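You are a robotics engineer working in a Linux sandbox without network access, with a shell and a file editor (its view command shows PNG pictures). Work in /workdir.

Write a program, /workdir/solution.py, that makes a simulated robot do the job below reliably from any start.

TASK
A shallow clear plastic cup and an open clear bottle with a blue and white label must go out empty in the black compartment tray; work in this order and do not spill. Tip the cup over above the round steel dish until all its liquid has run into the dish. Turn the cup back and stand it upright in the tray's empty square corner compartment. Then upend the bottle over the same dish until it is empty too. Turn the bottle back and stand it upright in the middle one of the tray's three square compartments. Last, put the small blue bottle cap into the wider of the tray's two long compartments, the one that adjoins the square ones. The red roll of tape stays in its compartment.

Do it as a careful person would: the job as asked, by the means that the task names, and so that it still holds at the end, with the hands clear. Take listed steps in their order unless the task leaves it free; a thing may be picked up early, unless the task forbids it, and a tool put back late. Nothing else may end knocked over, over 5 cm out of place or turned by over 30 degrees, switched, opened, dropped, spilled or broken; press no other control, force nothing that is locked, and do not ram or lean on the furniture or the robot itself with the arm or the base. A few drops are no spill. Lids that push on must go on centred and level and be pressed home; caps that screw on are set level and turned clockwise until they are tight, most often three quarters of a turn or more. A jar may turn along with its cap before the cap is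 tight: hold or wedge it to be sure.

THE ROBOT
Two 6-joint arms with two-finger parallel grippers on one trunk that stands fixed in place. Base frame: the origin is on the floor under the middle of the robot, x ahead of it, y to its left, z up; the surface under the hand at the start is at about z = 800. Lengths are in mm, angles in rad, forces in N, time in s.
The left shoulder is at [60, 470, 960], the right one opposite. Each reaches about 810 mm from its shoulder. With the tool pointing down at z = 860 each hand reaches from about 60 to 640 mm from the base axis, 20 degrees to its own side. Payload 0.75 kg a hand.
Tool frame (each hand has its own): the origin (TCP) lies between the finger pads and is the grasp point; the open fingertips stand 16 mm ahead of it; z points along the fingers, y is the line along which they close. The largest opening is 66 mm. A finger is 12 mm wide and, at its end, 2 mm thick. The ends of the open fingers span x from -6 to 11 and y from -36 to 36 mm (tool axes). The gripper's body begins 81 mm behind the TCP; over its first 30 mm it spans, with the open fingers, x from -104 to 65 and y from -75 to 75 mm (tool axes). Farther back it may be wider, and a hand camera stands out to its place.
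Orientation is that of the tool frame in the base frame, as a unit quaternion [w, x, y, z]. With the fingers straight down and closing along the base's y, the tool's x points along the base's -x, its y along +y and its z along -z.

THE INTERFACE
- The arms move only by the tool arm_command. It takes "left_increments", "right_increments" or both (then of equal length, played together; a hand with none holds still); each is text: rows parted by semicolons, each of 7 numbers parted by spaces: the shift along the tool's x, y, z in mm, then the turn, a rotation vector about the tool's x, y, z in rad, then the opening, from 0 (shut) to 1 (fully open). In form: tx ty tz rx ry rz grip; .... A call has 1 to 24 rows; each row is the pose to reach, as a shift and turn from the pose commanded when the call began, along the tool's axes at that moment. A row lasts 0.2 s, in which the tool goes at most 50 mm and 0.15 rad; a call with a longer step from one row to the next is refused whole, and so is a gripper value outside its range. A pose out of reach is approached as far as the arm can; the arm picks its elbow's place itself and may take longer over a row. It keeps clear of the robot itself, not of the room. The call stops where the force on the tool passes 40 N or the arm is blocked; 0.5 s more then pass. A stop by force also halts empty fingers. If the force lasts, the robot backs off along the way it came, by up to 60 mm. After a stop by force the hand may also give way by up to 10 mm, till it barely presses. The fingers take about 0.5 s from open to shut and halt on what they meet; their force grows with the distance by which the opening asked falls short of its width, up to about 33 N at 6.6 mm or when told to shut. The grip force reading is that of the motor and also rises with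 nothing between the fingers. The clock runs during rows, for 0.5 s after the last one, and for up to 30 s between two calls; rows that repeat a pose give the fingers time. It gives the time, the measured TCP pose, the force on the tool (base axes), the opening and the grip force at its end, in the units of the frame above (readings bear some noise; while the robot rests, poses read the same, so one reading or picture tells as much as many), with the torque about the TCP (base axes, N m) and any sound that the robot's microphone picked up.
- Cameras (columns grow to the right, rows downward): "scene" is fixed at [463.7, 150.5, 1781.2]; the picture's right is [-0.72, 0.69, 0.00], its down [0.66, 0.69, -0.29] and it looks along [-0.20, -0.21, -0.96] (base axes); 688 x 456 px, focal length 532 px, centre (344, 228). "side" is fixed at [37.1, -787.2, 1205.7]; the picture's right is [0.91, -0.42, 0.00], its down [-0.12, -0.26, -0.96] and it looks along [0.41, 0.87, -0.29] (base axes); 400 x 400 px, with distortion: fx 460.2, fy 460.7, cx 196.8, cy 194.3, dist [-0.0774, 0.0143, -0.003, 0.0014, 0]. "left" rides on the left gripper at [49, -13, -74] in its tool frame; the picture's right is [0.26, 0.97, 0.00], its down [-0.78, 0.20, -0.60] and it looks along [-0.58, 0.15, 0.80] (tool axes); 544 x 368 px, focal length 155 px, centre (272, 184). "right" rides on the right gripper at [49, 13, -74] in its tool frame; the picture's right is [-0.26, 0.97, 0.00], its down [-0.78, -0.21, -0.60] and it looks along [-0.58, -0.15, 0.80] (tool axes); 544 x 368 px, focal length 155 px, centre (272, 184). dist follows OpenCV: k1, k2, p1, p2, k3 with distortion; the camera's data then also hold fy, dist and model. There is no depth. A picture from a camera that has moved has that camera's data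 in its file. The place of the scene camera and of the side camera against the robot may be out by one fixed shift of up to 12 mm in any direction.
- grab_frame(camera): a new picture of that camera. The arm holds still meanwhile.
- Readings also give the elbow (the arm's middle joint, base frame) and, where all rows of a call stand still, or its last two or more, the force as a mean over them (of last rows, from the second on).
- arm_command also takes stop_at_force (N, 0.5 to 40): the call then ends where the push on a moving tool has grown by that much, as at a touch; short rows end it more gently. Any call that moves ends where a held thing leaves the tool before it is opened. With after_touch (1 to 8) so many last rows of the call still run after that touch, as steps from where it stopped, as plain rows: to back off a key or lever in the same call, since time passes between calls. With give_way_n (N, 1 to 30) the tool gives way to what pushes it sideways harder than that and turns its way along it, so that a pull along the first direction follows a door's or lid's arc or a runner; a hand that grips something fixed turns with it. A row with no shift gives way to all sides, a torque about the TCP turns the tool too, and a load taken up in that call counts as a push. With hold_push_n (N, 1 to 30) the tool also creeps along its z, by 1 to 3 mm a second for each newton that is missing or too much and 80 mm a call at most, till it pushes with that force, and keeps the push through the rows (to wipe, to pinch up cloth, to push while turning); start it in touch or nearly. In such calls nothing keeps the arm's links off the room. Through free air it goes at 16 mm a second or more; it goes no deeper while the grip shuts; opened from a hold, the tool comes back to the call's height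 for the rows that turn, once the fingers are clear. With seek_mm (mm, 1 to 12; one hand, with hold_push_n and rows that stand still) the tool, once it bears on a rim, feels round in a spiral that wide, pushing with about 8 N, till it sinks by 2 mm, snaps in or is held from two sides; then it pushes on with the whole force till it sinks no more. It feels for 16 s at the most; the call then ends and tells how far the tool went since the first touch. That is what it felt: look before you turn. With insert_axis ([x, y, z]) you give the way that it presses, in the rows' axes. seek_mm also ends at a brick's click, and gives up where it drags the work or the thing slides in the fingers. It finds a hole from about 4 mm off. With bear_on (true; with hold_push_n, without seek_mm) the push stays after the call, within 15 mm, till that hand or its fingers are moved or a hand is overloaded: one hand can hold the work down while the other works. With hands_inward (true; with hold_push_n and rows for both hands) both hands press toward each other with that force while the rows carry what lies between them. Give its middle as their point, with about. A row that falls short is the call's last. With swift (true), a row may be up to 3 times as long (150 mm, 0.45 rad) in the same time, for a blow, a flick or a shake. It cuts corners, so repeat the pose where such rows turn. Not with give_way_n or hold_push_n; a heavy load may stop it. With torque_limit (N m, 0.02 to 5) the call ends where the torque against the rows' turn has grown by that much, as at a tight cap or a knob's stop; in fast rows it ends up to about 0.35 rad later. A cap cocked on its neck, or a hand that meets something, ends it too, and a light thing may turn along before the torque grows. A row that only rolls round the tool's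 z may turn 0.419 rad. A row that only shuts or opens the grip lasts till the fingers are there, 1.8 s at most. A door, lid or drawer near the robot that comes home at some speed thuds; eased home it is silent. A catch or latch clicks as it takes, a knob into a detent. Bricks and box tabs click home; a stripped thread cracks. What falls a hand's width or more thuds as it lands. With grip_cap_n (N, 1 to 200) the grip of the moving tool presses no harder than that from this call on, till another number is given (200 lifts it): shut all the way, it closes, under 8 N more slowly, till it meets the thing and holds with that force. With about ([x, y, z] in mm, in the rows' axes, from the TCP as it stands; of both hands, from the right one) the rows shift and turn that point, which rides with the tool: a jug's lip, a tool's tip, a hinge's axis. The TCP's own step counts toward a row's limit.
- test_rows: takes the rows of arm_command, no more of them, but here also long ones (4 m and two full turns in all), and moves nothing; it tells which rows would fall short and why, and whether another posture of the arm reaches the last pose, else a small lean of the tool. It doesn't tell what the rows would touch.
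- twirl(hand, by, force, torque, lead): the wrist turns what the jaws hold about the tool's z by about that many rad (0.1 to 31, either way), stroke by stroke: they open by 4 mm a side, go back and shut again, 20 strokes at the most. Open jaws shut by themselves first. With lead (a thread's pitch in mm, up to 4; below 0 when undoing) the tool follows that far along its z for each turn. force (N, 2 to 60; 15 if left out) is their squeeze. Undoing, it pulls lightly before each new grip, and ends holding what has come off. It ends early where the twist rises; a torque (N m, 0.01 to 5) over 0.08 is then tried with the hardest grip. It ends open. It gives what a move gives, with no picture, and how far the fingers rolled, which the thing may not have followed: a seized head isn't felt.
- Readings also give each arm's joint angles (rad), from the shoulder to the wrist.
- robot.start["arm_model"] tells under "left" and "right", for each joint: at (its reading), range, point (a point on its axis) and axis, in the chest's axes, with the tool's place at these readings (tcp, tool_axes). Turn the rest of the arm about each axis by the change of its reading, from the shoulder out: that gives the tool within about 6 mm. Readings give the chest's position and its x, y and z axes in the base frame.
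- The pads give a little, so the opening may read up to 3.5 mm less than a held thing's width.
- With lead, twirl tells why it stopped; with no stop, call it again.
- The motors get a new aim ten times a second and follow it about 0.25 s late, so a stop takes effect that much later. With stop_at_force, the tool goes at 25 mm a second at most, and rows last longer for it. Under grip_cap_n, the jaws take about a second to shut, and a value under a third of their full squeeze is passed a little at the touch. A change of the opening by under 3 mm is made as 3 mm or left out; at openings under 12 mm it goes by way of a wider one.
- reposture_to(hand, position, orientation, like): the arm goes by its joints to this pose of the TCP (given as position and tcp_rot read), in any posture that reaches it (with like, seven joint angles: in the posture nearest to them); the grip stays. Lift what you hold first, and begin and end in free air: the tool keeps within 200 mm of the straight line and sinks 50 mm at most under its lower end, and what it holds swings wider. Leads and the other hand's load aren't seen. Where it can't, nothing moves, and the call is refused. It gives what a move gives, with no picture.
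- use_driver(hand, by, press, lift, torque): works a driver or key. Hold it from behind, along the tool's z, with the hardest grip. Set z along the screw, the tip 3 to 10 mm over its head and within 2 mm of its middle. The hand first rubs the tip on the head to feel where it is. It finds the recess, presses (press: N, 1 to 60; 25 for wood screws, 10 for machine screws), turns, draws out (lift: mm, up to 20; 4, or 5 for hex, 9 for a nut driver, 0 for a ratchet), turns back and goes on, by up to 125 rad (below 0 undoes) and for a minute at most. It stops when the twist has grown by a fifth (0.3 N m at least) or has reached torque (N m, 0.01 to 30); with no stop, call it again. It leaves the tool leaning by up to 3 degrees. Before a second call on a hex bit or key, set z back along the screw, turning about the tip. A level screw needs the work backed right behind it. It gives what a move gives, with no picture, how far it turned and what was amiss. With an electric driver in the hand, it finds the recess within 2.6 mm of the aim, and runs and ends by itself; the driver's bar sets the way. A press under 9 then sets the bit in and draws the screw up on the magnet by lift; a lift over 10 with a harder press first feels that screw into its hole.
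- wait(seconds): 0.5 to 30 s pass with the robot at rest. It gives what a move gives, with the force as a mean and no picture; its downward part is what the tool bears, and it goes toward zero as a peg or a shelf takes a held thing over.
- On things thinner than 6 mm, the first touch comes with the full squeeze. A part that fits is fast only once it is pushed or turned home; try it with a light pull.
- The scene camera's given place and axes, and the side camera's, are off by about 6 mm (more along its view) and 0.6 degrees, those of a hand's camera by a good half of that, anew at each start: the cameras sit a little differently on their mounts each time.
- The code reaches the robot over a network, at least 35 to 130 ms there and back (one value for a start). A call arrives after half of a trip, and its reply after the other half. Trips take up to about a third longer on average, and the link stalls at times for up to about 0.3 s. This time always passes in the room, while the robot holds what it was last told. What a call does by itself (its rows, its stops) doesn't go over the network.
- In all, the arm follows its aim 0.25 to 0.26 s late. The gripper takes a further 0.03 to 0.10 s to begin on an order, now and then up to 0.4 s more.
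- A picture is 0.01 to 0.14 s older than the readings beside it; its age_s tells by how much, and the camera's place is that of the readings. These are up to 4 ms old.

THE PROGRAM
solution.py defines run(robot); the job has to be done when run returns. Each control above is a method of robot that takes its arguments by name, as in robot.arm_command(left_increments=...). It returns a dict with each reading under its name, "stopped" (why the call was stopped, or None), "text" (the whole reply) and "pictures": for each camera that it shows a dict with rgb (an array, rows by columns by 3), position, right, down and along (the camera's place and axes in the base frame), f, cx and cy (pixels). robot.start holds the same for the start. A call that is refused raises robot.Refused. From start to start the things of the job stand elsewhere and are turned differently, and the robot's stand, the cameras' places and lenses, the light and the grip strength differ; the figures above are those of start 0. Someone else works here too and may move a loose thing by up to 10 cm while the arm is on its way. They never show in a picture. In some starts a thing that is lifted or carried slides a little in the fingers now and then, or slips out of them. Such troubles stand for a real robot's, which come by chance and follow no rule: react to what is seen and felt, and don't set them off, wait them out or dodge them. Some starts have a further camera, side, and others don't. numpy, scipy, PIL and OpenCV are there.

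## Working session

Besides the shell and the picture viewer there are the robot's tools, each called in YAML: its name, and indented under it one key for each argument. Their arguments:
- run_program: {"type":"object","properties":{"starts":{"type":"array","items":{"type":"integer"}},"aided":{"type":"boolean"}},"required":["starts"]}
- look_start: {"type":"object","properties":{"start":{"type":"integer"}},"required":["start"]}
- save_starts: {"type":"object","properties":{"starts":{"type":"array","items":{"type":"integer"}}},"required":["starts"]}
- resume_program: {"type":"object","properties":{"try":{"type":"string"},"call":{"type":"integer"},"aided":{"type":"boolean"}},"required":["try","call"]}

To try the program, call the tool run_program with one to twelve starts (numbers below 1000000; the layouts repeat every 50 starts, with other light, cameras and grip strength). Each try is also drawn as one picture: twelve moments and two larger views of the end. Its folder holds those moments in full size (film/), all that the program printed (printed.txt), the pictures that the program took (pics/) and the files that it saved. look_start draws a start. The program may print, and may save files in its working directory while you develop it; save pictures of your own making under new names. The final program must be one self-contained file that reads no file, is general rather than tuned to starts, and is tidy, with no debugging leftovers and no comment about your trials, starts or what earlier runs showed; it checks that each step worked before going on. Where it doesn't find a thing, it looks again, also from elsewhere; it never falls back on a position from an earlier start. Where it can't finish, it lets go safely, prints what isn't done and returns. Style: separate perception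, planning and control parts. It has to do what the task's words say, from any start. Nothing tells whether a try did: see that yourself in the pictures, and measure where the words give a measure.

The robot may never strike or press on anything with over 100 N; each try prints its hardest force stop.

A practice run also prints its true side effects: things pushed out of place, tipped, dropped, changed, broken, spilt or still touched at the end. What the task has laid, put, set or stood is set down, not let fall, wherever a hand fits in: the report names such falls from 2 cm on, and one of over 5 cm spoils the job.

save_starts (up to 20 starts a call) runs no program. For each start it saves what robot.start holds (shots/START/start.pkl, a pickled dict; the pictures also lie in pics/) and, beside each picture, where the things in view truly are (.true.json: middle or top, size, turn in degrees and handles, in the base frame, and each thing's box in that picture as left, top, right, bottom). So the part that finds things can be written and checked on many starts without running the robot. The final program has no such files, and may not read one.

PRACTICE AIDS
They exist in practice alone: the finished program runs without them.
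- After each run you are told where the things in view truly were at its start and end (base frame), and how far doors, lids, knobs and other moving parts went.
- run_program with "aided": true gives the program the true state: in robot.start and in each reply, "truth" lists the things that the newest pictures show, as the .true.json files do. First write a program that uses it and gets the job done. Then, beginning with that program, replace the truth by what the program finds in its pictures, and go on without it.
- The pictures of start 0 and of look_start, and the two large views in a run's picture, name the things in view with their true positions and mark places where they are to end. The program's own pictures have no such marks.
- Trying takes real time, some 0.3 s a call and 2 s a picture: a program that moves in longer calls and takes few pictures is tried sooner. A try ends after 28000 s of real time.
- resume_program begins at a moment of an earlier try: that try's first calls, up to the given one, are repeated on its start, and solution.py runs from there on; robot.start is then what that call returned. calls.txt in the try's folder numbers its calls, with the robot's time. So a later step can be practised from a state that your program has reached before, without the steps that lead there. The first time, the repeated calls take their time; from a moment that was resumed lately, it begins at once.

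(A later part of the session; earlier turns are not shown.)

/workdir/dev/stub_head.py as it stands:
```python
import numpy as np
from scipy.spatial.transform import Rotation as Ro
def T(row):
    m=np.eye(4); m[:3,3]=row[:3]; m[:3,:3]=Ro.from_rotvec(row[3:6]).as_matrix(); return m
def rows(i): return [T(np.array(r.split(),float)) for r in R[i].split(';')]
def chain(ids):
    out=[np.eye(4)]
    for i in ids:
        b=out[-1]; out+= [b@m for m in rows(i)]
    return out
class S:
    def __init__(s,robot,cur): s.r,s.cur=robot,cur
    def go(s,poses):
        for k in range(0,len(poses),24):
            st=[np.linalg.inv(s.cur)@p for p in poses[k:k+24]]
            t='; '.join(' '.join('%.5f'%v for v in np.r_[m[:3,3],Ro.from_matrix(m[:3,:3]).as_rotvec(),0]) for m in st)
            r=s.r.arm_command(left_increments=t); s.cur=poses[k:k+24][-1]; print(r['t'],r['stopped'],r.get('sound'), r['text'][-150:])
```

resume_program:
  try: "016_start8"
  call: 23

```text
start 8: the program ran to its end; ended at 115 s after 48 calls; force stops 0; side effects: spilled 4 ml or g; scrap cup is still touched; something was spilt; picture: runs/029_start8/film.png
truly, at the start (base frame, mm): clear scrap cup middle [330.0, 266.0, 816.0], turned -23.0 degrees; steel dish middle [339.0, 56.0, 818.0], turned 139.0 degrees; tray top [347.0, -106.0, 804.0], turned -90.0 degrees; alcohol bottle middle [463.0, 181.0, 874.0], turned -155.0 degrees; tray top [347.0, -180.0, 804.0], turned -90.0 degrees; lid middle [490.0, 60.0, 808.0], turned -90.0 degrees; tray top [406.0, -180.0, 804.0], turned -90.0 degrees; parts tray middle [385.0, -180.0, 817.0], turned -90.0 degrees; insulating tape middle [347.0, -254.0, 813.0], turned -90.0 degrees; blue battery plug middle [585.0, -29.0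, 804.0], turned 0.0 degrees; flight battery middle [585.0, 100.0, 814.0], turned -90.0 degrees; red lead of the blue battery middle [596.0, 25.0, 804.0]; black lead of the blue battery middle [606.0, 25.0, 803.0]
truly, at the end (base frame, mm): clear scrap cup middle [322.0, 25.0, 875.0], turned -108.0 degrees; steel dish middle [339.0, 56.0, 818.0], turned 139.0 degrees; tray top [347.0, -106.0, 804.0], turned -90.0 degrees; alcohol bottle middle [463.0, 181.0, 874.0], turned -155.0 degrees; tray top [347.0, -180.0, 804.0], turned -90.0 degrees; lid middle [490.0, 60.0, 808.0], turned -90.0 degrees; tray top [406.0, -180.0, 804.0], turned -90.0 degrees; parts tray middle [385.0, -180.0, 817.0], turned -90.0 degrees; insulating tape middle [347.0, -254.0, 813.0], turned -90.0 degrees; blue battery plug middle [585.0, -29.0, 804.0], turned 0.0 degrees; flight battery middle [585.0, 100.0, 814.0], turned -90.0 degrees; red lead of the blue battery middle [596.0, 25.0, 804.0]; black lead of the blue battery middle [606.0, 25.0, 803.0]; tail tricopter motor middle [627.0, -483.0, 866.0], turned to -0.0 degrees (shut 0.0, open 360.0); clockwise spare propeller middle [390.0, -660.0, 803.0], turned -78.0 degrees; anticlockwise spare propeller middle [330.0, -660.0, 803.0], turned -96.0 degrees
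truly, parts that move: tail tricopter motor turns from 0 (shut) to 360 (open) degrees: -0 at the start, -0 to -0 on the way, -0 at the end
72.6 2.7 20.0 [299.3, -0.5, 906.9] [3.9, -8.9, -0.6] None
74.4 2.7 19.4 [299.3, -0.3, 906.9] [3.4, -8.3, -1.4] None
76.2 2.7 20.3 [299.2, -0.3, 906.7] [2.7, -7.3, -0.1] None
78.0 2.7 19.4 [298.9, -0.1, 906.6] [-0.1, -3.3, -4.1] None
79.9 2.7 20.0 [298.6, 0.3, 906.1] [-0.7, 1.2, -4.4] None
81.7 2.7 19.4 [298.7, 0.3, 906.5] [-0.7, 0.8, -3.6] None
83.5 2.7 20.0 [298.9, 0.3, 907.0] [0.2, 0.0, -2.9] None
85.4 2.7 19.9 [299.1, 0.3, 907.2] [-0.8, 0.0, -1.9] None
87.3 2.7 19.8 [299.2, 0.3, 907.5] [0.6, -0.1, -3.3] None
89.1 2.7 20.2 [299.2, 0.2, 907.7] [0.3, -0.9, -2.4] None
90.9 2.7 20.0 [299.3, 0.2, 907.8] [0.2, -0.9, -2.9] None
92.7 2.7 20.1 [299.4, 0.2, 908.0] [0.8, -0.9, -2.9] None
94.5 2.7 20.0 [299.4, 0.2, 908.1] [0.3, -1.0, -2.4] None
96.4 2.7 20.0 [299.5, 0.3, 908.3] [0.2, -1.4, -2.5] None
98.2 2.7 19.8 [299.6, 0.3, 908.4] [1.2, -0.5, -2.0] None
100.0 2.7 20.4 [299.6, 0.3, 908.5] [-0.3, -1.1, -2.3] None
101.8 2.7 20.2 [299.6, 0.3, 908.6] [0.4, -1.0, -2.0] None
103.7 2.7 19.8 [299.7, 0.3, 908.7] [-0.4, -1.9, -1.1] None
105.5 2.7 19.9 [299.7, 0.3, 908.8] [0.4, -2.2, -0.8] None
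107.3 2.7 19.8 [299.7, 0.2, 908.6] [0.7, -1.1, -1.9] None
109.1 2.7 20.7 [299.8, 0.3, 908.7] [0.3, -2.2, -0.8] None
111.0 2.7 19.6 [299.8, 0.3, 908.7] [-0.1, -1.0, -1.6] None
112.8 2.7 20.5 [299.8, 0.3, 908.8] [-0.8, -0.8, -2.2] None
114.6 2.7 20.4 [299.8, 0.3, 908.9] [-0.1, -1.6, -0.1] None
t: 114.6
left_position: [299.8, 0.3, 908.9]
left_tcp_rot: [0.261, 0.24, 0.912, -0.207]
left_wrist_force: [-0.1, -1.6, -0.1]
left_mean force: [0.49, -0.93, -1.48]
left_ft_torque: [-0.02, 0.01, -0.01]
left_finger_gap: 2.7
left_gripper_force: 20.4
left_joint angles: [1.152, 0.321, 0.0, 1.815, -0.4, 0.365, 0.963]
left_elbow: [122.0, 332.1, 1226.0]
right_position: [369.9, -471.2, 1122.8]
right_tcp_rot: [0.124, 0.001, 0.992, 0.0]
right_wrist_force: [0.8, 0.3, 0.3]
right_mean force: [0.63, 0.28, -0.12]
right_ft_torque: [0.01, 0.01, 0.0]
right_finger_gap: 65.9
right_gripper_force: 0.0
right_joint angles: [-0.005, -0.309, 0.0, 1.703, 0.002, 1.501, -0.003]
right_elbow: [26.2, -469.9, 1264.1]
chest position: [0.1, 0.2, 960.1]
chest axes: [[1.0, 0.0, 0.0], [0.0, 1.0, 0.0], [0.0, 0.0, 1.0]]
```

```bash
cd /workdir; python3 -c "
import cv2,glob,numpy as np
fs=sorted(glob.glob('runs/029_start8/pics/*left.png'))
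print(len(fs))
ims=[cv2.resize(cv2.imread(f)[60:200,255:435],None,fx=2.5,fy=2.5,interpolation=cv2.INTER_CUBIC) for f in fs]
ims=ims[:8]+ims[8::4]
cv2.imwrite('dev/m1.png',np.vstack([np.hstack(ims[k:k+4]) for k in (0,4,8)]))
"
```

```text
24
```

View /workdir/dev/m1.png

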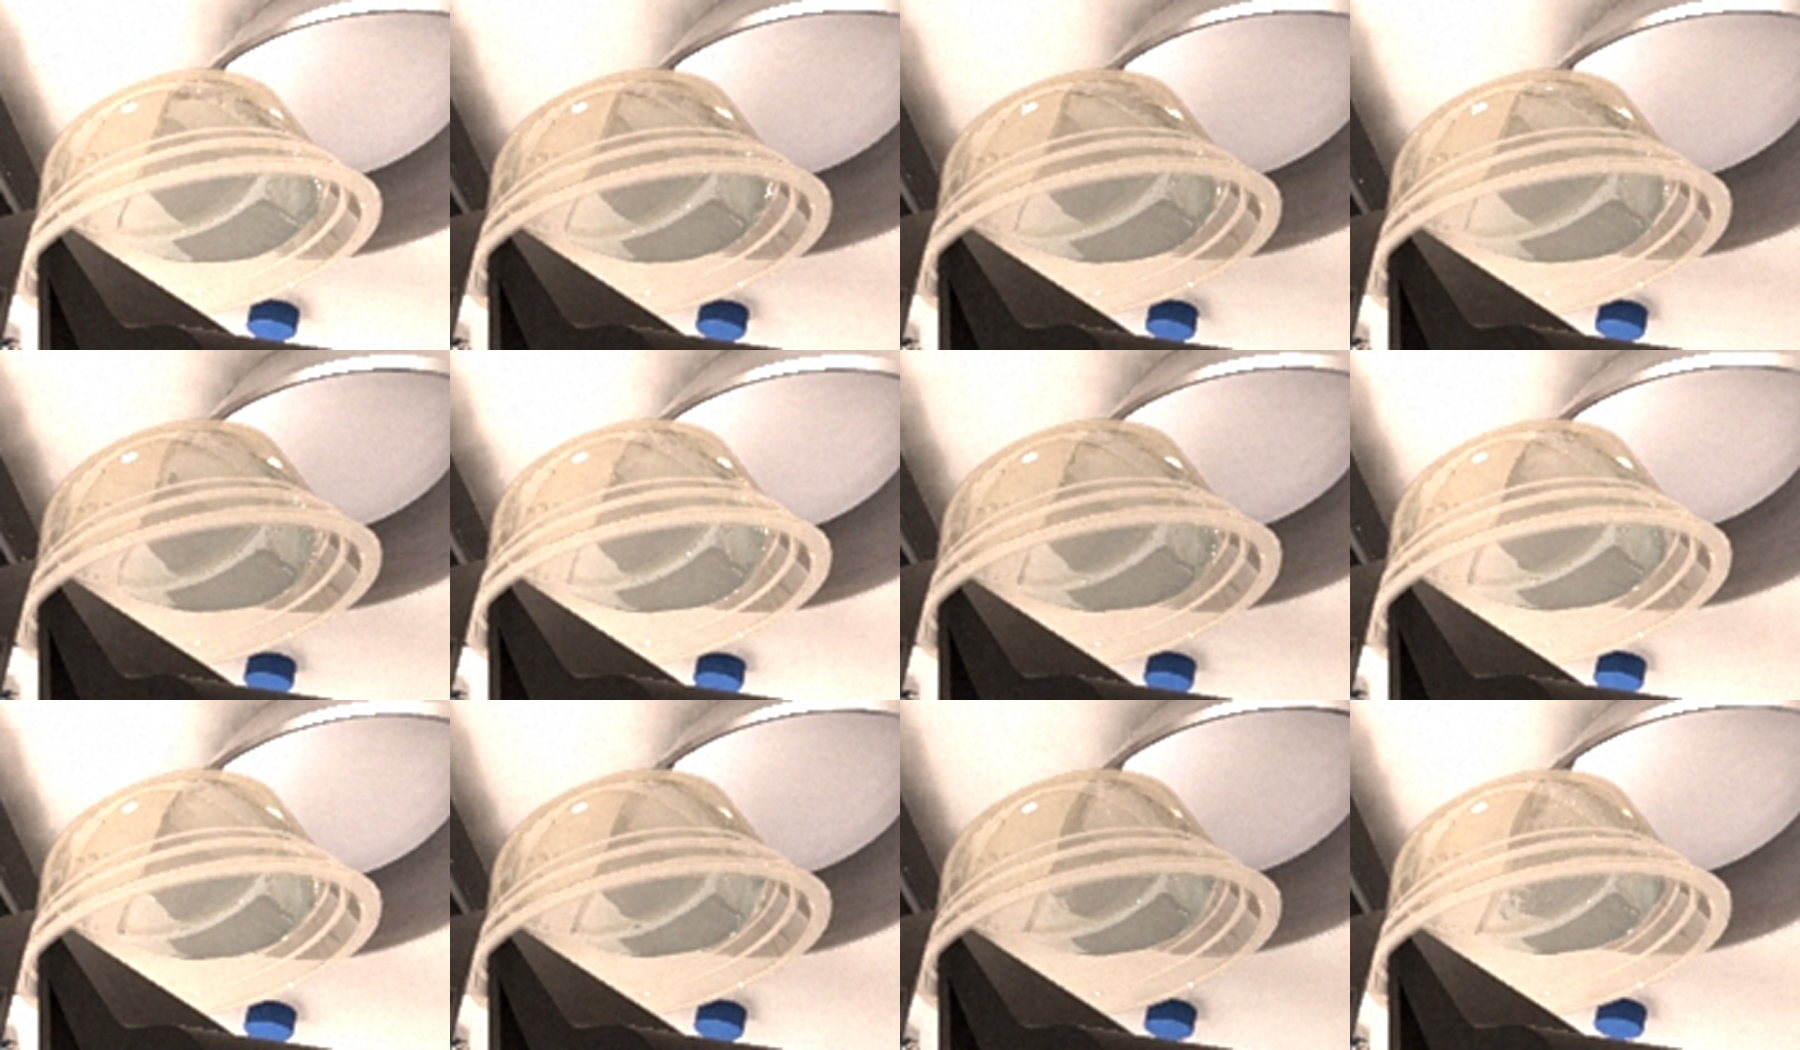

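```bash
cd /workdir; python3 -c "
import cv2,glob,numpy as np
fs=sorted(glob.glob('runs/029_start8/pics/*left.png'))
G=[cv2.GaussianBlur(cv2.imread(f,0).astype(np.float32),(0,0),0.8) for f in fs]
def sh(a,b,box):
    x0,y0,x1,y1=box
    w=np.eye(2,3,dtype=np.float32)
    try: _,w=cv2.findTransformECC(a[y0:y1,x0:x1],b[y0:y1,x0:x1],w,cv2.MOTION_TRANSLATION,(3,50,1e-5),None,1)
    except: pass
    return w[:,2]
for k in range(1,24):
    print(k,'rim right',sh(G[k-1],G[k],(392,115,415,165)).round(2),'heel',sh(G[k-1],G[k],(265,85,315,125)).round(2),'finger',sh(G[k-1],G[k],(290,215,335,265)).round(2),'cap',sh(G[k-1],G[k],(350,177,380,198)).round(2))
sd=np.std(np.array(G[8:]),0)
cv2.imwrite('dev/m1.png',cv2.resize(np.clip(sd*25,0,255).astype(np.uint8),None,fx=2.5,fy=2.5))
"
```

```text
1 rim right [-0.02 -0.05] heel [-0.83  0.53] finger [-0.01 -0.  ] cap [-0.25  0.01]
2 rim right [-0.03 -0.04] heel [-0.13  0.06] finger [ 0.01 -0.04] cap [-0.21  0.05]
3 rim right [-0.02 -0.07] heel [-0.03  0.02] finger [0.03 0.04] cap [-0.12 -0.  ]
4 rim right [0.14 0.67] heel [-0.83  0.55] finger [-0.02  0.04] cap [-0.67  0.65]
5 rim right [-0.02  0.  ] heel [0.07 0.09] finger [0.03 0.03] cap [-0.14  0.06]
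6 rim right [-0.01 -0.22] heel [ 0.08 -0.08] finger [-0.03 -0.05] cap [ 0.1  -0.14]
7 rim right [-0.02 -0.18] heel [ 0.1  -0.01] finger [ 0.02 -0.02] cap [ 0.06 -0.07]
8 rim right [ 0.01 -0.22] heel [-0.18 -0.  ] finger [-0.03 -0.04] cap [ 0.07 -0.08]
9 rim right [ 0.01 -0.17] heel [ 0.08 -0.04] finger [-0.03 -0.  ] cap [ 0.02 -0.03]
10 rim right [-0.02 -0.18] heel [ 0.06 -0.04] finger [0.01 0.  ] cap [ 0.03 -0.11]
11 rim right [ 0.02 -0.14] heel [-1.09  0.79] finger [0.03 0.  ] cap [ 0.01 -0.09]
12 rim right [-0.04 -0.14] heel [ 0.06 -0.02] finger [-0.   -0.04] cap [ 0.01 -0.05]
13 rim right [ 0.   -0.13] heel [-0.62  0.39] finger [-0.01 -0.02] cap [-0.01 -0.04]
14 rim right [-0.02 -0.12] heel [ 0.01 -0.02] finger [0.01 0.01] cap [-0.03 -0.03]
15 rim right [-0.01 -0.09] heel [0.08 0.  ] finger [-0.  0.] cap [ 0.   -0.02]
16 rim right [-0.01 -0.13] heel [-0.02 -0.06] finger [-0.02 -0.02] cap [ 0.02 -0.02]
17 rim right [-0.01 -0.09] heel [-0.71  0.52] finger [-0.02  0.01] cap [-0.01 -0.05]
18 rim right [-0.01 -0.04] heel [-0.02 -0.02] finger [ 0.   -0.02] cap [ 0.01 -0.03]
19 rim right [-0.02 -0.04] heel [0.04 0.  ] finger [-0.01 -0.02] cap [ 0.   -0.02]
20 rim right [-0.01 -0.06] heel [0.05 0.02] finger [ 0.01 -0.02] cap [ 0.02 -0.01]
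21 rim right [ 0.   -0.08] heel [ 0.04 -0.03] finger [0.   0.01] cap [ 0.01 -0.  ]
22 rim right [-0.01 -0.05] heel [-0.79  0.57] finger [-0.01  0.01] cap [-0.01 -0.02]
23 rim right [-0.01 -0.08] heel [0.02 0.03] finger [0.03 0.  ] cap [-0.02 -0.05]
```

View /workdir/dev/m1.png

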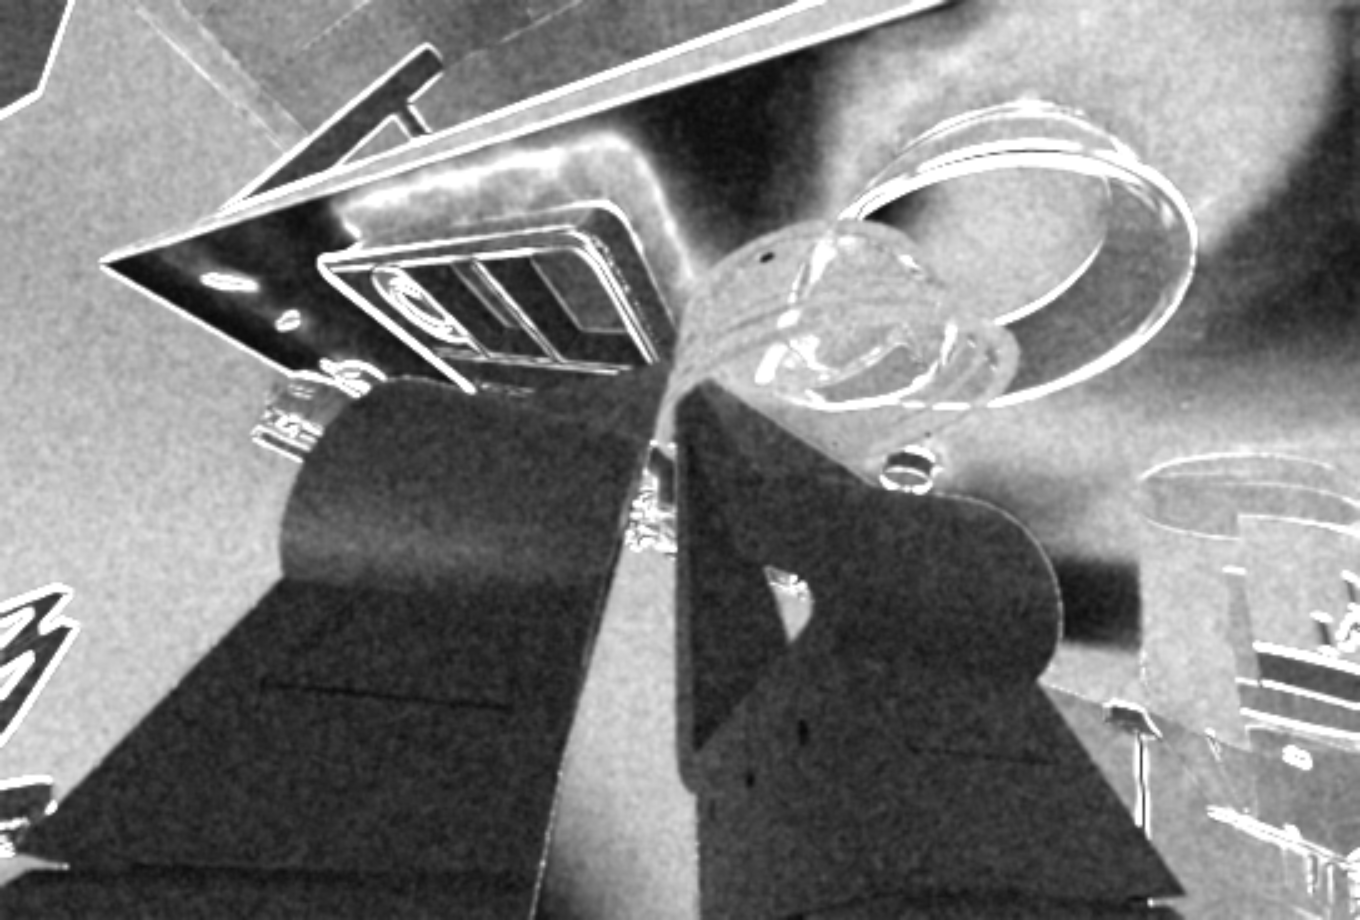

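View /workdir/runs/029_start8/film.png

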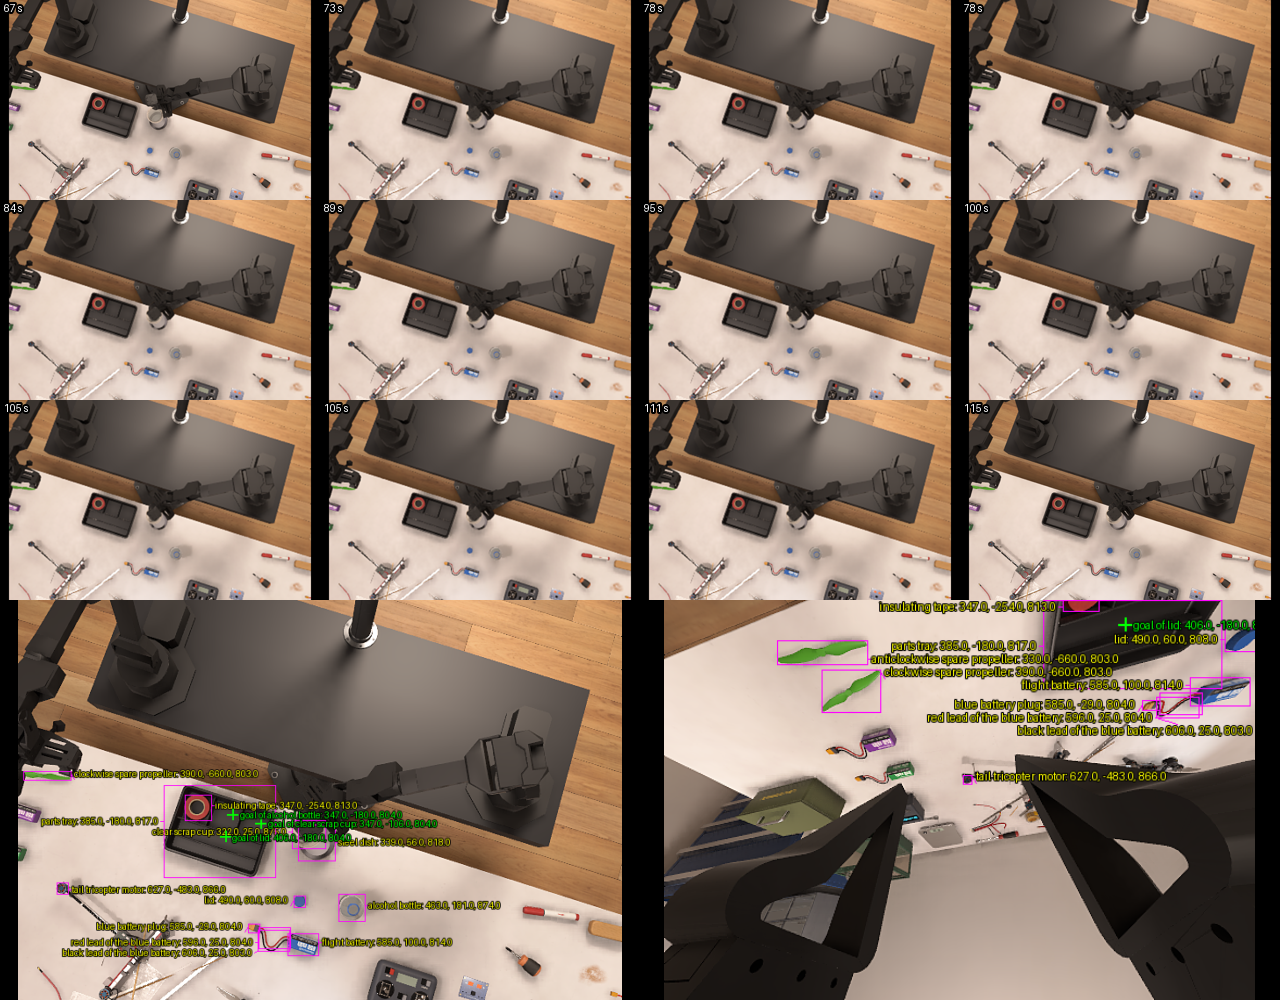

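```bash
cd /workdir; cat dev/rows8.py dev/stub_head.py > solution.py; cat >> solution.py <<'EOF'
def run(robot):
    P=chain([38]); s=S(robot,P[-1])
    w,x,y,z=robot.start['left_tcp_rot']; Rt=Ro.from_quat([x,y,z,w]).as_matrix()
    sh=np.eye(4); d=Rt.T@np.array([14,26,5.])
    ps=[]
    for a in np.r_[np.linspace(0,1,10)[1:],1]:
        m=np.eye(4); m[:3,3]=d*a; ps.append(P[-1]@m)
    s.go(ps)
    robot.grab_frame(camera="left")
    for k in range(30):
        r=robot.wait(seconds=1.5)
        if k%10==9:
            robot.grab_frame(camera="left")
            print(r['t'],r['left_position'],r['left_wrist_force'])
EOF
```

```text
(no output)
```

resume_program:
  try: "016_start8"
  call: 23

```text
start 8: the program ran to its end; ended at 139 s after 35 calls; force stops 0; side effects: spilled 13 ml or g; scrap cup is still touched; something was spilt; picture: runs/030_start8/film.png
truly, at the start (base frame, mm): clear scrap cup middle [330.0, 266.0, 816.0], turned -23.0 degrees; steel dish middle [339.0, 56.0, 818.0], turned 139.0 degrees; tray top [347.0, -106.0, 804.0], turned -90.0 degrees; alcohol bottle middle [463.0, 181.0, 874.0], turned -155.0 degrees; tray top [347.0, -180.0, 804.0], turned -90.0 degrees; lid middle [490.0, 60.0, 808.0], turned -90.0 degrees; tray top [406.0, -180.0, 804.0], turned -90.0 degrees; parts tray middle [385.0, -180.0, 817.0], turned -90.0 degrees; insulating tape middle [347.0, -254.0, 813.0], turned -90.0 degrees; blue battery plug middle [585.0, -29.0, 804.0], turned 0.0 degrees; flight battery middle [585.0, 100.0, 814.0], turned -90.0 degrees; red lead of the blue battery middle [596.0, 25.0, 804.0]; black lead of the blue battery middle [606.0, 25.0, 803.0]
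truly, at the end (base frame, mm): clear scrap cup middle [336.0, 51.0, 879.0], turned -108.0 degrees; steel dish middle [339.0, 56.0, 818.0], turned 139.0 degrees; tray top [347.0, -106.0, 804.0], turned -90.0 degrees; alcohol bottle middle [463.0, 181.0, 874.0], turned -155.0 degrees; tray top [347.0, -180.0, 804.0], turned -90.0 degrees; lid middle [490.0, 60.0, 808.0], turned -90.0 degrees; tray top [406.0, -180.0, 804.0], turned -90.0 degrees; parts tray middle [385.0, -180.0, 817.0], turned -90.0 degrees; flight battery middle [585.0, 100.0, 814.0], turned -90.0 degrees; blue battery plug middle [585.0, -29.0, 804.0], turned 0.0 degrees; red lead of the blue battery middle [596.0, 25.0, 804.0]; insulating tape middle [347.0, -254.0, 813.0], turned -90.0 degrees; black lead of the blue battery middle [606.0, 25.0, 803.0]; tail tricopter motor middle [627.0, -483.0, 866.0], turned to -0.0 degrees (shut 0.0, open 360.0); clockwise spare propeller middle [390.0, -660.0, 803.0], turned -78.0 degrees; anticlockwise spare propeller middle [330.0, -660.0, 803.0], turned -96.0 degrees
truly, parts that move: tail tricopter motor turns from 0 (shut) to 360 (open) degrees: -0 at the start, -0 to -0 on the way, -0 at the end
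73.5 None None s allow a turn about the tool's z of: [3.84, -2.269]
chest position: [0.1, 0.2, 960.1]
chest axes: [[1.0, 0.0, 0.0], [0.0, 1.0, 0.0], [0.0, 0.0, 1.0]]
95.3 [314.2, 27.0, 908.0] [2.6, -6.5, -4.8]
117.0 [314.4, 26.8, 911.2] [1.5, -2.6, -2.9]
138.9 [314.5, 26.7, 913.0] [0.6, -1.0, -2.7]
```

```bash
cd /workdir; python3 -c "
import cv2,glob,numpy as np
fs=sorted(glob.glob('runs/030_start8/pics/*left.png'))
print(len(fs))
ims=[cv2.resize(cv2.imread(f)[0:260,130:500],None,fx=2.5,fy=2.5,interpolation=cv2.INTER_CUBIC) for f in fs]
cv2.imwrite('dev/m1.png',np.vstack([np.hstack(ims[k:k+2]) for k in (0,2)]))
"
```

```text
4
```

View /workdir/dev/m1.png

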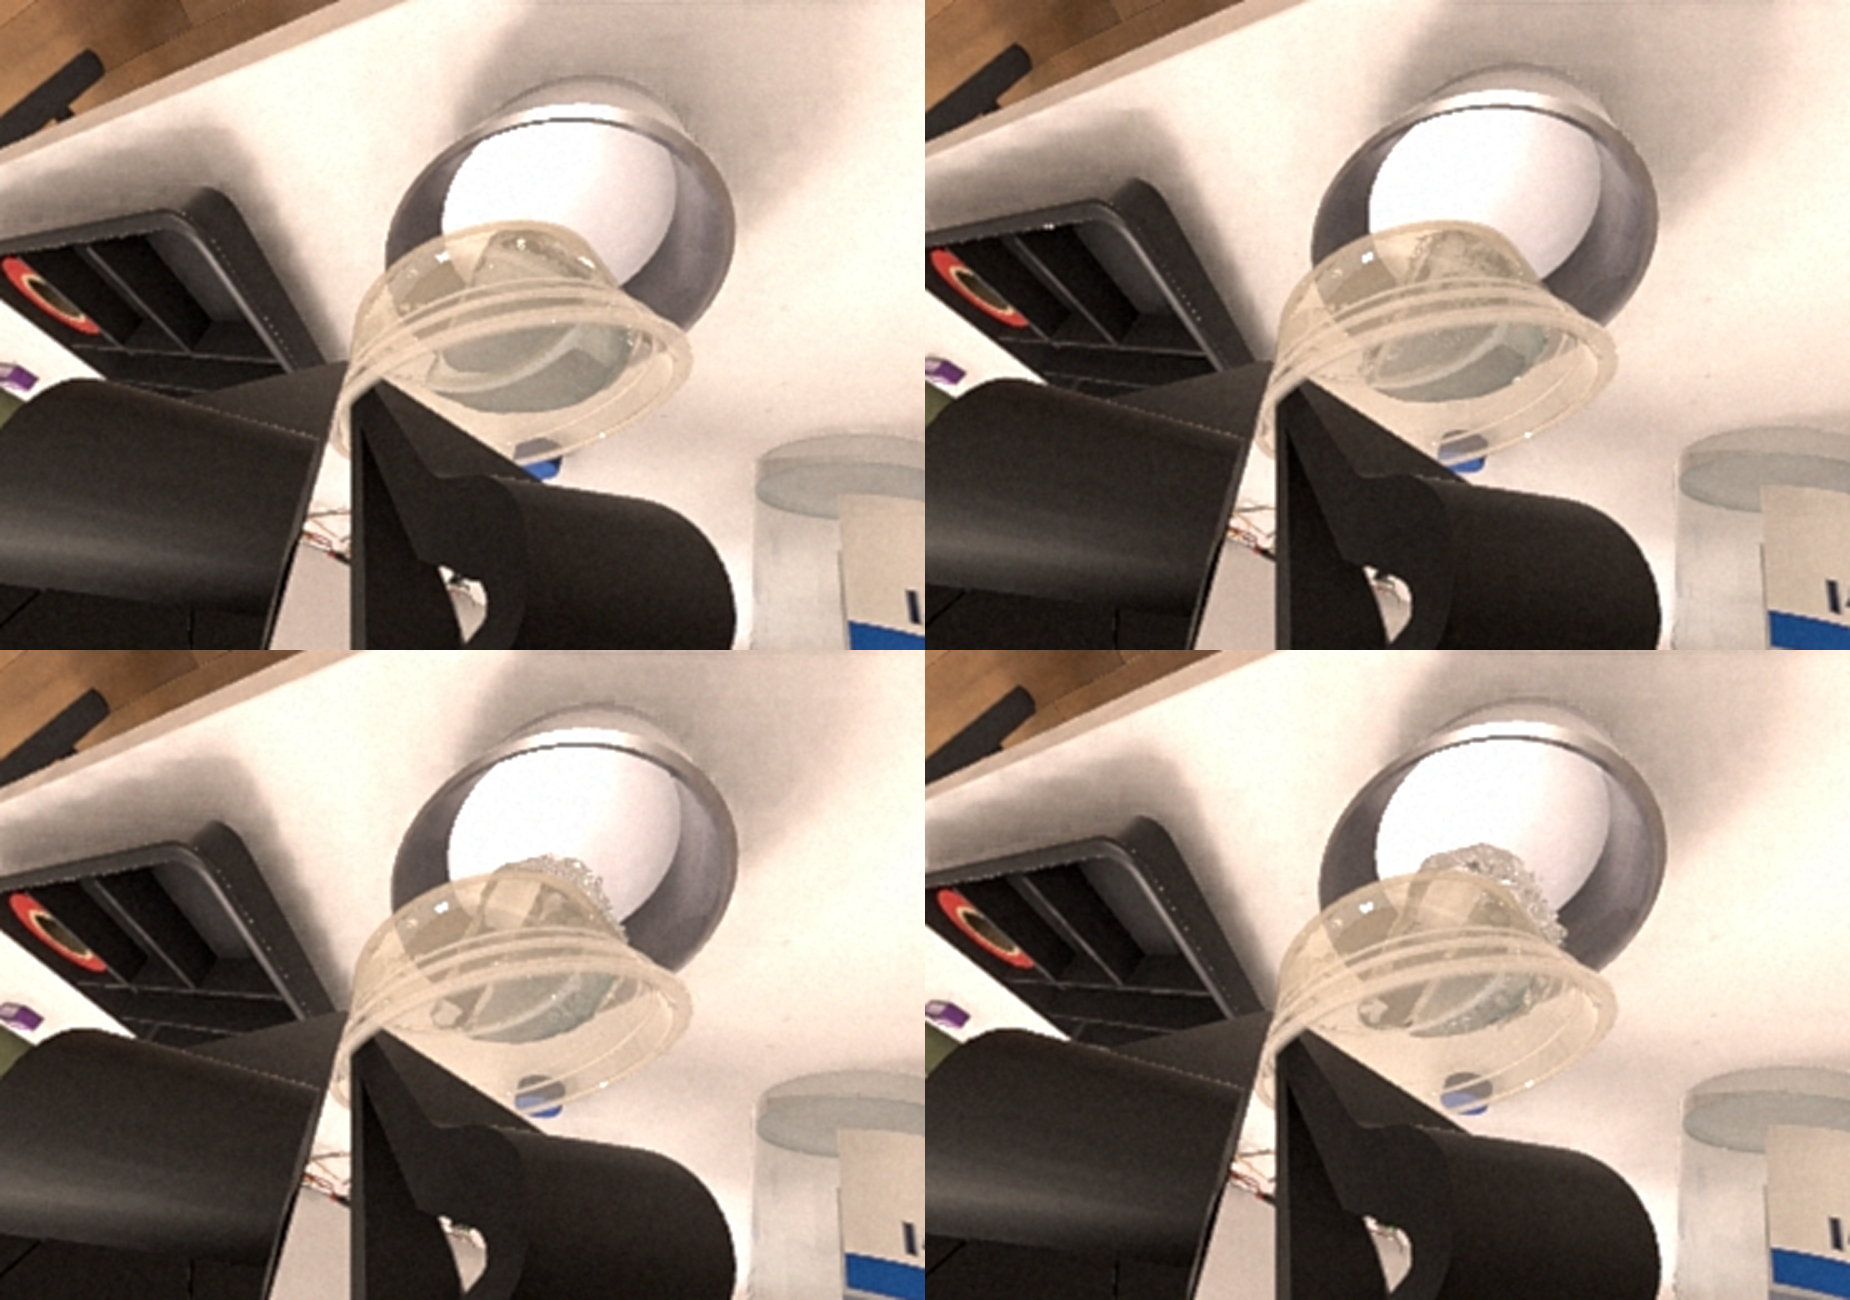

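```bash
cd /workdir; ls runs/016_start8/pics | head -40 | tr '\n' ' '; for r in 017 018 019 020 021 022 023 024 025 026; do echo; echo $r; tail -5 runs/${r}_start8/solution.py | cut -c1-150; ls runs/${r}_start8/pics | tr '\n' ' '; done
```

```text
000_left.json 000_left.png 000_right.json 000_right.png 000_scene.json 000_scene.png 000_side.json 000_side.png 003_scene.json 003_scene.png 004_left.json 004_left.png 009_scene.json 009_scene.png 010_left.json 010_left.png 014_left.json 014_left.png 016_left.json 016_left.png 020_left.json 020_left.png 023_left.json 023_left.png 028_scene.json 028_scene.png 029_left.json 029_left.png 036_left.json 036_left.png 042_left.json 042_left.png 050_scene.json 050_scene.png 053_left.json 053_left.png 059_scene.json 059_scene.png 060_right.json 060_right.png 
017
def run(robot):
    pass
043_left.json 043_left.png 
018
def run(robot):
    pass

019
def run(robot):
    pass

020
def run(robot):
    pass
038_left.json 038_left.png 
021
def run(robot):
    for k in range(3):
        robot.grab_frame(camera="left"); robot.grab_frame(camera="side"); robot.grab_frame(camera="scene")
        robot.wait(seconds=4)
035_left.json 035_left.png 036_side.json 036_side.png 037_scene.json 037_scene.png 039_left.json 039_left.png 040_side.json 040_side.png 041_scene.json 041_scene.png 043_left.json 043_left.png 044_side.json 044_side.png 045_scene.json 045_scene.png 
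022
def run(robot):
    robot.grab_frame(camera="left"); robot.grab_frame(camera="side")
    robot.wait(seconds=25)
    robot.grab_frame(camera="left"); robot.grab_frame(camera="side")
032_left.json 032_left.png 033_side.json 033_side.png 036_left.json 036_left.png 037_side.json 037_side.png 
023
def run(robot):
    for k in range(3): robot.wait(seconds=20)

024
def run(robot):
    for k in range(3): robot.wait(seconds=20)
025_left.json 025_left.png 
025
def run(robot):
    for k in range(3): robot.wait(seconds=20)
032_left.json 032_left.png 
026
R={38: '-15.12318 -1.72396 -17.51775 0.00777 -0.03779 -0.02644 0.00000; -11.32488 0.59251 -10.58882 0.00680 -0.02328 -0.06151 0.00000; -13.75670 1.325
def run(robot):
    for i in (44,45,46): robot.arm_command(left_increments=R[i])
    robot.grab_frame(camera="left")
    robot.wait(seconds=25)
040_left.json 040_left.png ls: cannot access 'runs/018_start8/pics': No such file or directory
ls: cannot access 'runs/019_start8/pics': No such file or directory
ls: cannot access 'runs/023_start8/pics': No such file or directory
```

```bash
cd /workdir; python3 -c "
import cv2,glob,numpy as np
fs=['runs/016_start8/pics/029_left.png','runs/021_start8/pics/035_left.png','runs/021_start8/pics/043_left.png','runs/016_start8/pics/036_left.png','runs/016_start8/pics/042_left.png','runs/026_start8/pics/040_left.png']
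ims=[cv2.resize(cv2.imread(f)[50:230,235:445],None,fx=3,fy=3,interpolation=cv2.INTER_CUBIC) for f in fs]
cv2.imwrite('dev/m1.png',np.vstack([np.hstack(ims[k:k+3]) for k in (0,3)]))
"
```

```text
(no output)
```

View /workdir/dev/m1.png

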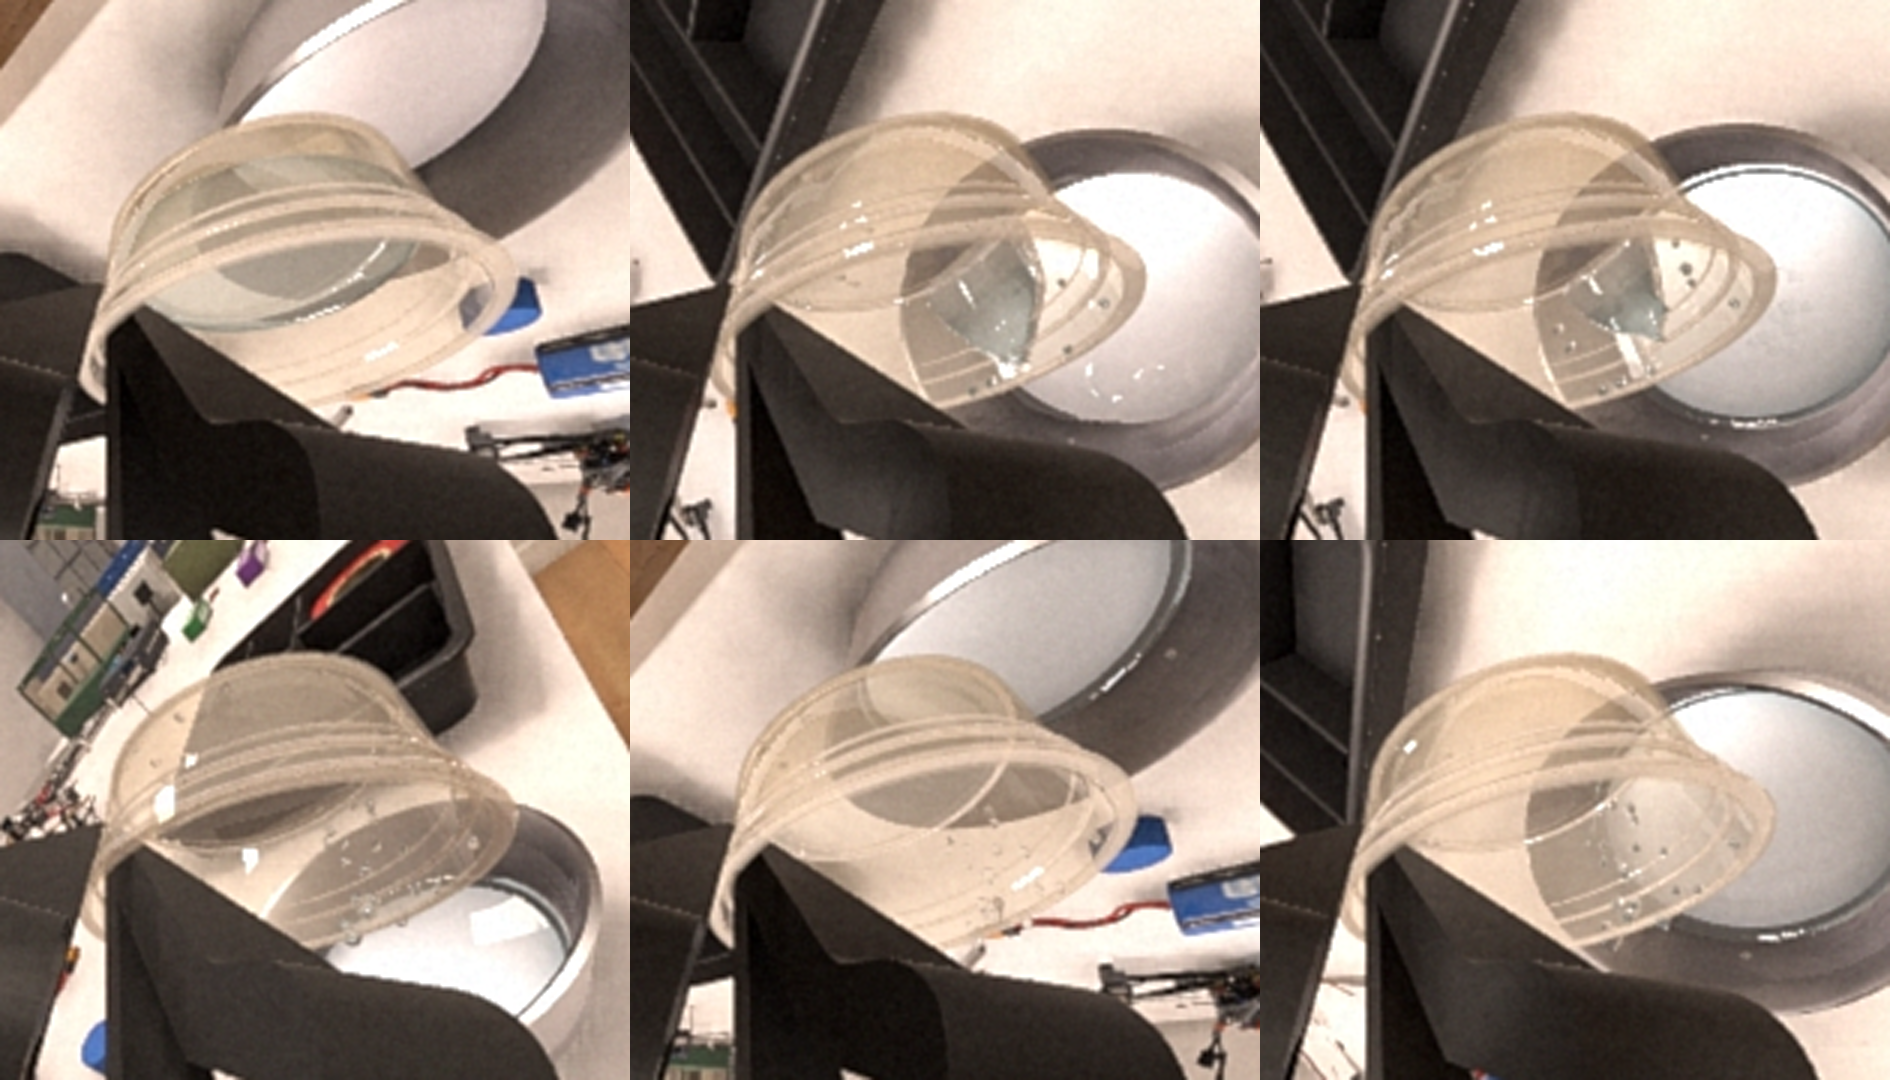

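```bash
cd /workdir/dev; cat pr.py; python3 pr.py 016 2>&1 | cut -c1-400
```

```text
"""geometry of the pours as planned"""
from lg import *
from multiprocessing import Pool
def rows(run,name='cup'):
    L=pickle.load(open(f'/workdir/runs/{run}/log.pkl','rb'))
    for i,d in enumerate(L):
        if d['call']=='note' and d['text'].startswith('pour '+name): break
    else: return
    e=est([x for x in L[:i] if 'post' in x][-1]['post']); hand=e.parents['grip']; thing=e.relative(name,hand); dish=e.frame('dish')[:3,3]
    # commanded rows: chain from the end pose of the previous call
    prev=[x for x in L[:i] if x['call']=='arm_command'][-1]; out=[]
    C=forward(hand,prev['goal']) if 'goal' in prev else None
    for d in L[i+1:]:
        if d['call']=='grab_frame': break
        if d['call']!='arm_command': continue
        R=np.array([[float(v) for v in r.split()] for r in d['kw'][hand+'_increments'].split(';')])
        P=C@nudge(R[:,:6]); out+=list(P); C=P[-1]
    return np.array(out),thing,dish,hand
def geo(T,thing,dish,name='cup'):
    (r,h)=POURS[name].mouth; H=T@thing; up=H[:,:3,2]; t=tilt(H); ah=unit(up*[1,1,0])
    lip=H[:,:3,3]+h*up+r*(up[:,2:]*ah-np.sin(t)[:,None]*Z)-dish
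    heel=H[:,:3,3]+30.5*(up[:,2:]*ah-np.sin(t)[:,None]*Z)-dish
    f=unit((T[:,:3,3]-H[:,:3,3])-np.sum((T[:,:3,3]-H[:,:3,3])*up,1)[:,None]*up); low=up[:,2:]*ah-np.sin(t)[:,None]*Z
    return np.degrees(t),lip,heel,ah,np.degrees(np.arccos(np.sum(f*low,1)))
if __name__=='__main__':
    for run in [r.split('/')[-2] for a in sys.argv[1:] for r in sorted(glob.glob(f'/workdir/runs/{a}*/log.pkl'))]:
        x=rows(run)
        if not x: continue
        T,thing,dish,hand=x; t,lip,heel,ah,fa=geo(T,thing,dish); s=''
        k0=t.argmin()
        for a in (30,45,60,75,90):
            k=k0+np.argmax(t[k0:]>a); s+=' |%3.0f,%3.0f,%3.0f f%3.0f r%2.0f h%4.0f'%(lip[k]@ah[k],np.cross(ah[k],lip[k])[2],lip[k,2],fa[k],5*(t[k+1]-t[k]),np.degrees(np.arctan2(ah[k,1],ah[k,0])))
        print('%-8s'%(run[1:3]+'_'+run[9:]),hand[0],s)
16_3     l  |  7,  4, 78 f165 r 8 h  78 |  7,  3, 67 f173 r12 h  86 |  7,  4, 59 f179 r21 h  89 | 10,  5, 43 f172 r21 h  92 | 10,  4, 41 f164 r16 h  93
16_4     l  |  6, -3, 83 f161 r 9 h 168 |  8, -2, 73 f169 r19 h 161 |  9, -1, 66 f175 r21 h 158 | 12, -3, 48 f176 r22 h 156 | 13, -2, 49 f168 r17 h 155
16_5     l  |  5,  2, 66 f128 r 6 h   3 |  3,  2, 56 f140 r14 h   9 |  2,  2, 48 f151 r18 h  15 | -1,  4, 45 f161 r18 h  21 | -2,  5, 43 f171 r16 h  27
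16_8     l  | 11,  7, 82 f170 r 6 h  70 | 11,  5, 73 f176 r 9 h  77 | 11,  4, 64 f178 r13 h  82 | 11,  8, 53 f171 r16 h  84 | 13, 11, 42 f163 r14 h  87
```

```bash
cd /workdir; cat >> dev/stub_head.py <<'EOF'
def pour(robot,ahead=0,side=0,up=0,ids=(38,39,40,41,44,45,46),head=82):
    w,x,y,z=robot.start['left_tcp_rot']; Rt=Ro.from_quat([x,y,z,w]).as_matrix(); h=np.radians(head)
    m=np.eye(4); m[:3,3]=Rt.T@np.array([ahead*np.cos(h)-side*np.sin(h),ahead*np.sin(h)+side*np.cos(h),up])
    s=S(robot,np.eye(4)); b=np.eye(4)
    for i in ids:
        P=[b@r for r in rows(i)]; b=P[-1]
        Q=[m@p for p in P]
        if i==38:
            for k in range(len(Q)):
                mm=np.eye(4); mm[:3,3]=m[:3,3]*min(1,(k+1)/8); Q[k]=mm@P[k]
        s.go(Q)
    robot.wait(seconds=2)
EOF
sed -i "s/; print(r\['t'\],r\['stopped'\].*//" dev/stub_head.py
mk(){ cat dev/rows8.py dev/stub_head.py > solution.py; echo "def run(robot): $1" >> solution.py; }; declare -f mk > dev/mk.sh; mk "pour(robot,ahead=8)"
```

```text
(no output)
```

resume_program:
  try: "016_start8"
  call: 22

```text
start 8: the program ran to its end; ended at 98 s after 8 calls; force stops 0; side effects: scrap cup is still touched; picture: runs/031_start8/film.png
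truly, at the start (base frame, mm): clear scrap cup middle [330.0, 266.0, 816.0], turned -23.0 degrees; steel dish middle [339.0, 56.0, 818.0], turned 139.0 degrees; tray top [347.0, -106.0, 804.0], turned -90.0 degrees; alcohol bottle middle [463.0, 181.0, 874.0], turned -155.0 degrees; tray top [347.0, -180.0, 804.0], turned -90.0 degrees; lid middle [490.0, 60.0, 808.0], turned -90.0 degrees; tray top [406.0, -180.0, 804.0], turned -90.0 degrees; parts tray middle [385.0, -180.0, 817.0], turned -90.0 degrees; insulating tape middle [347.0, -254.0, 813.0], turned -90.0 degrees; blue battery plug middle [585.0, -29.0, 804.0], turned 0.0 degrees; flight battery middle [585.0, 100.0, 814.0], turned -90.0 degrees; red lead of the blue battery middle [596.0, 25.0, 804.0]; black lead of the blue battery middle [606.0, 25.0, 803.0]
truly, at the end (base frame, mm): clear scrap cup middle [316.0, 43.0, 865.0], turned -133.0 degrees; steel dish middle [339.0, 56.0, 818.0], turned 139.0 degrees; tray top [347.0, -106.0, 804.0], turned -90.0 degrees; alcohol bottle middle [463.0, 181.0, 874.0], turned -155.0 degrees; tray top [347.0, -180.0, 804.0], turned -90.0 degrees; lid middle [490.0, 60.0, 808.0], turned -90.0 degrees; tray top [406.0, -180.0, 804.0], turned -90.0 degrees; parts tray middle [385.0, -180.0, 817.0], turned -90.0 degrees; insulating tape middle [347.0, -254.0, 813.0], turned -90.0 degrees; blue battery plug middle [585.0, -29.0, 804.0], turned 0.0 degrees; flight battery middle [585.0, 100.0, 814.0], turned -90.0 degrees; red lead of the blue battery middle [596.0, 25.0, 804.0]; black lead of the blue battery middle [606.0, 25.0, 803.0]; tail tricopter motor middle [627.0, -483.0, 866.0], turned to -0.0 degrees (shut 0.0, open 360.0); clockwise spare propeller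 middle [390.0, -660.0, 803.0], turned -78.0 degrees; anticlockwise spare propeller middle [330.0, -660.0, 803.0], turned -96.0 degrees
truly, parts that move: tail tricopter motor turns from 0 (shut) to 360 (open) degrees: -0 at the start, -0 to -0 on the way, -0 at the end; arming switch slides from 0 (shut) to 10 (open) mm: 0 at the start, 0 to 0 on the way, 0 at the end; pitch stick turns from -26 (shut) to 26 (open) degrees: 0 at the start, 0 to 0 on the way, 0 at the end
```

```bash
cd /workdir; . dev/mk.sh; mk "pour(robot,ahead=-10,side=-6)"
```

```text
(no output)
```

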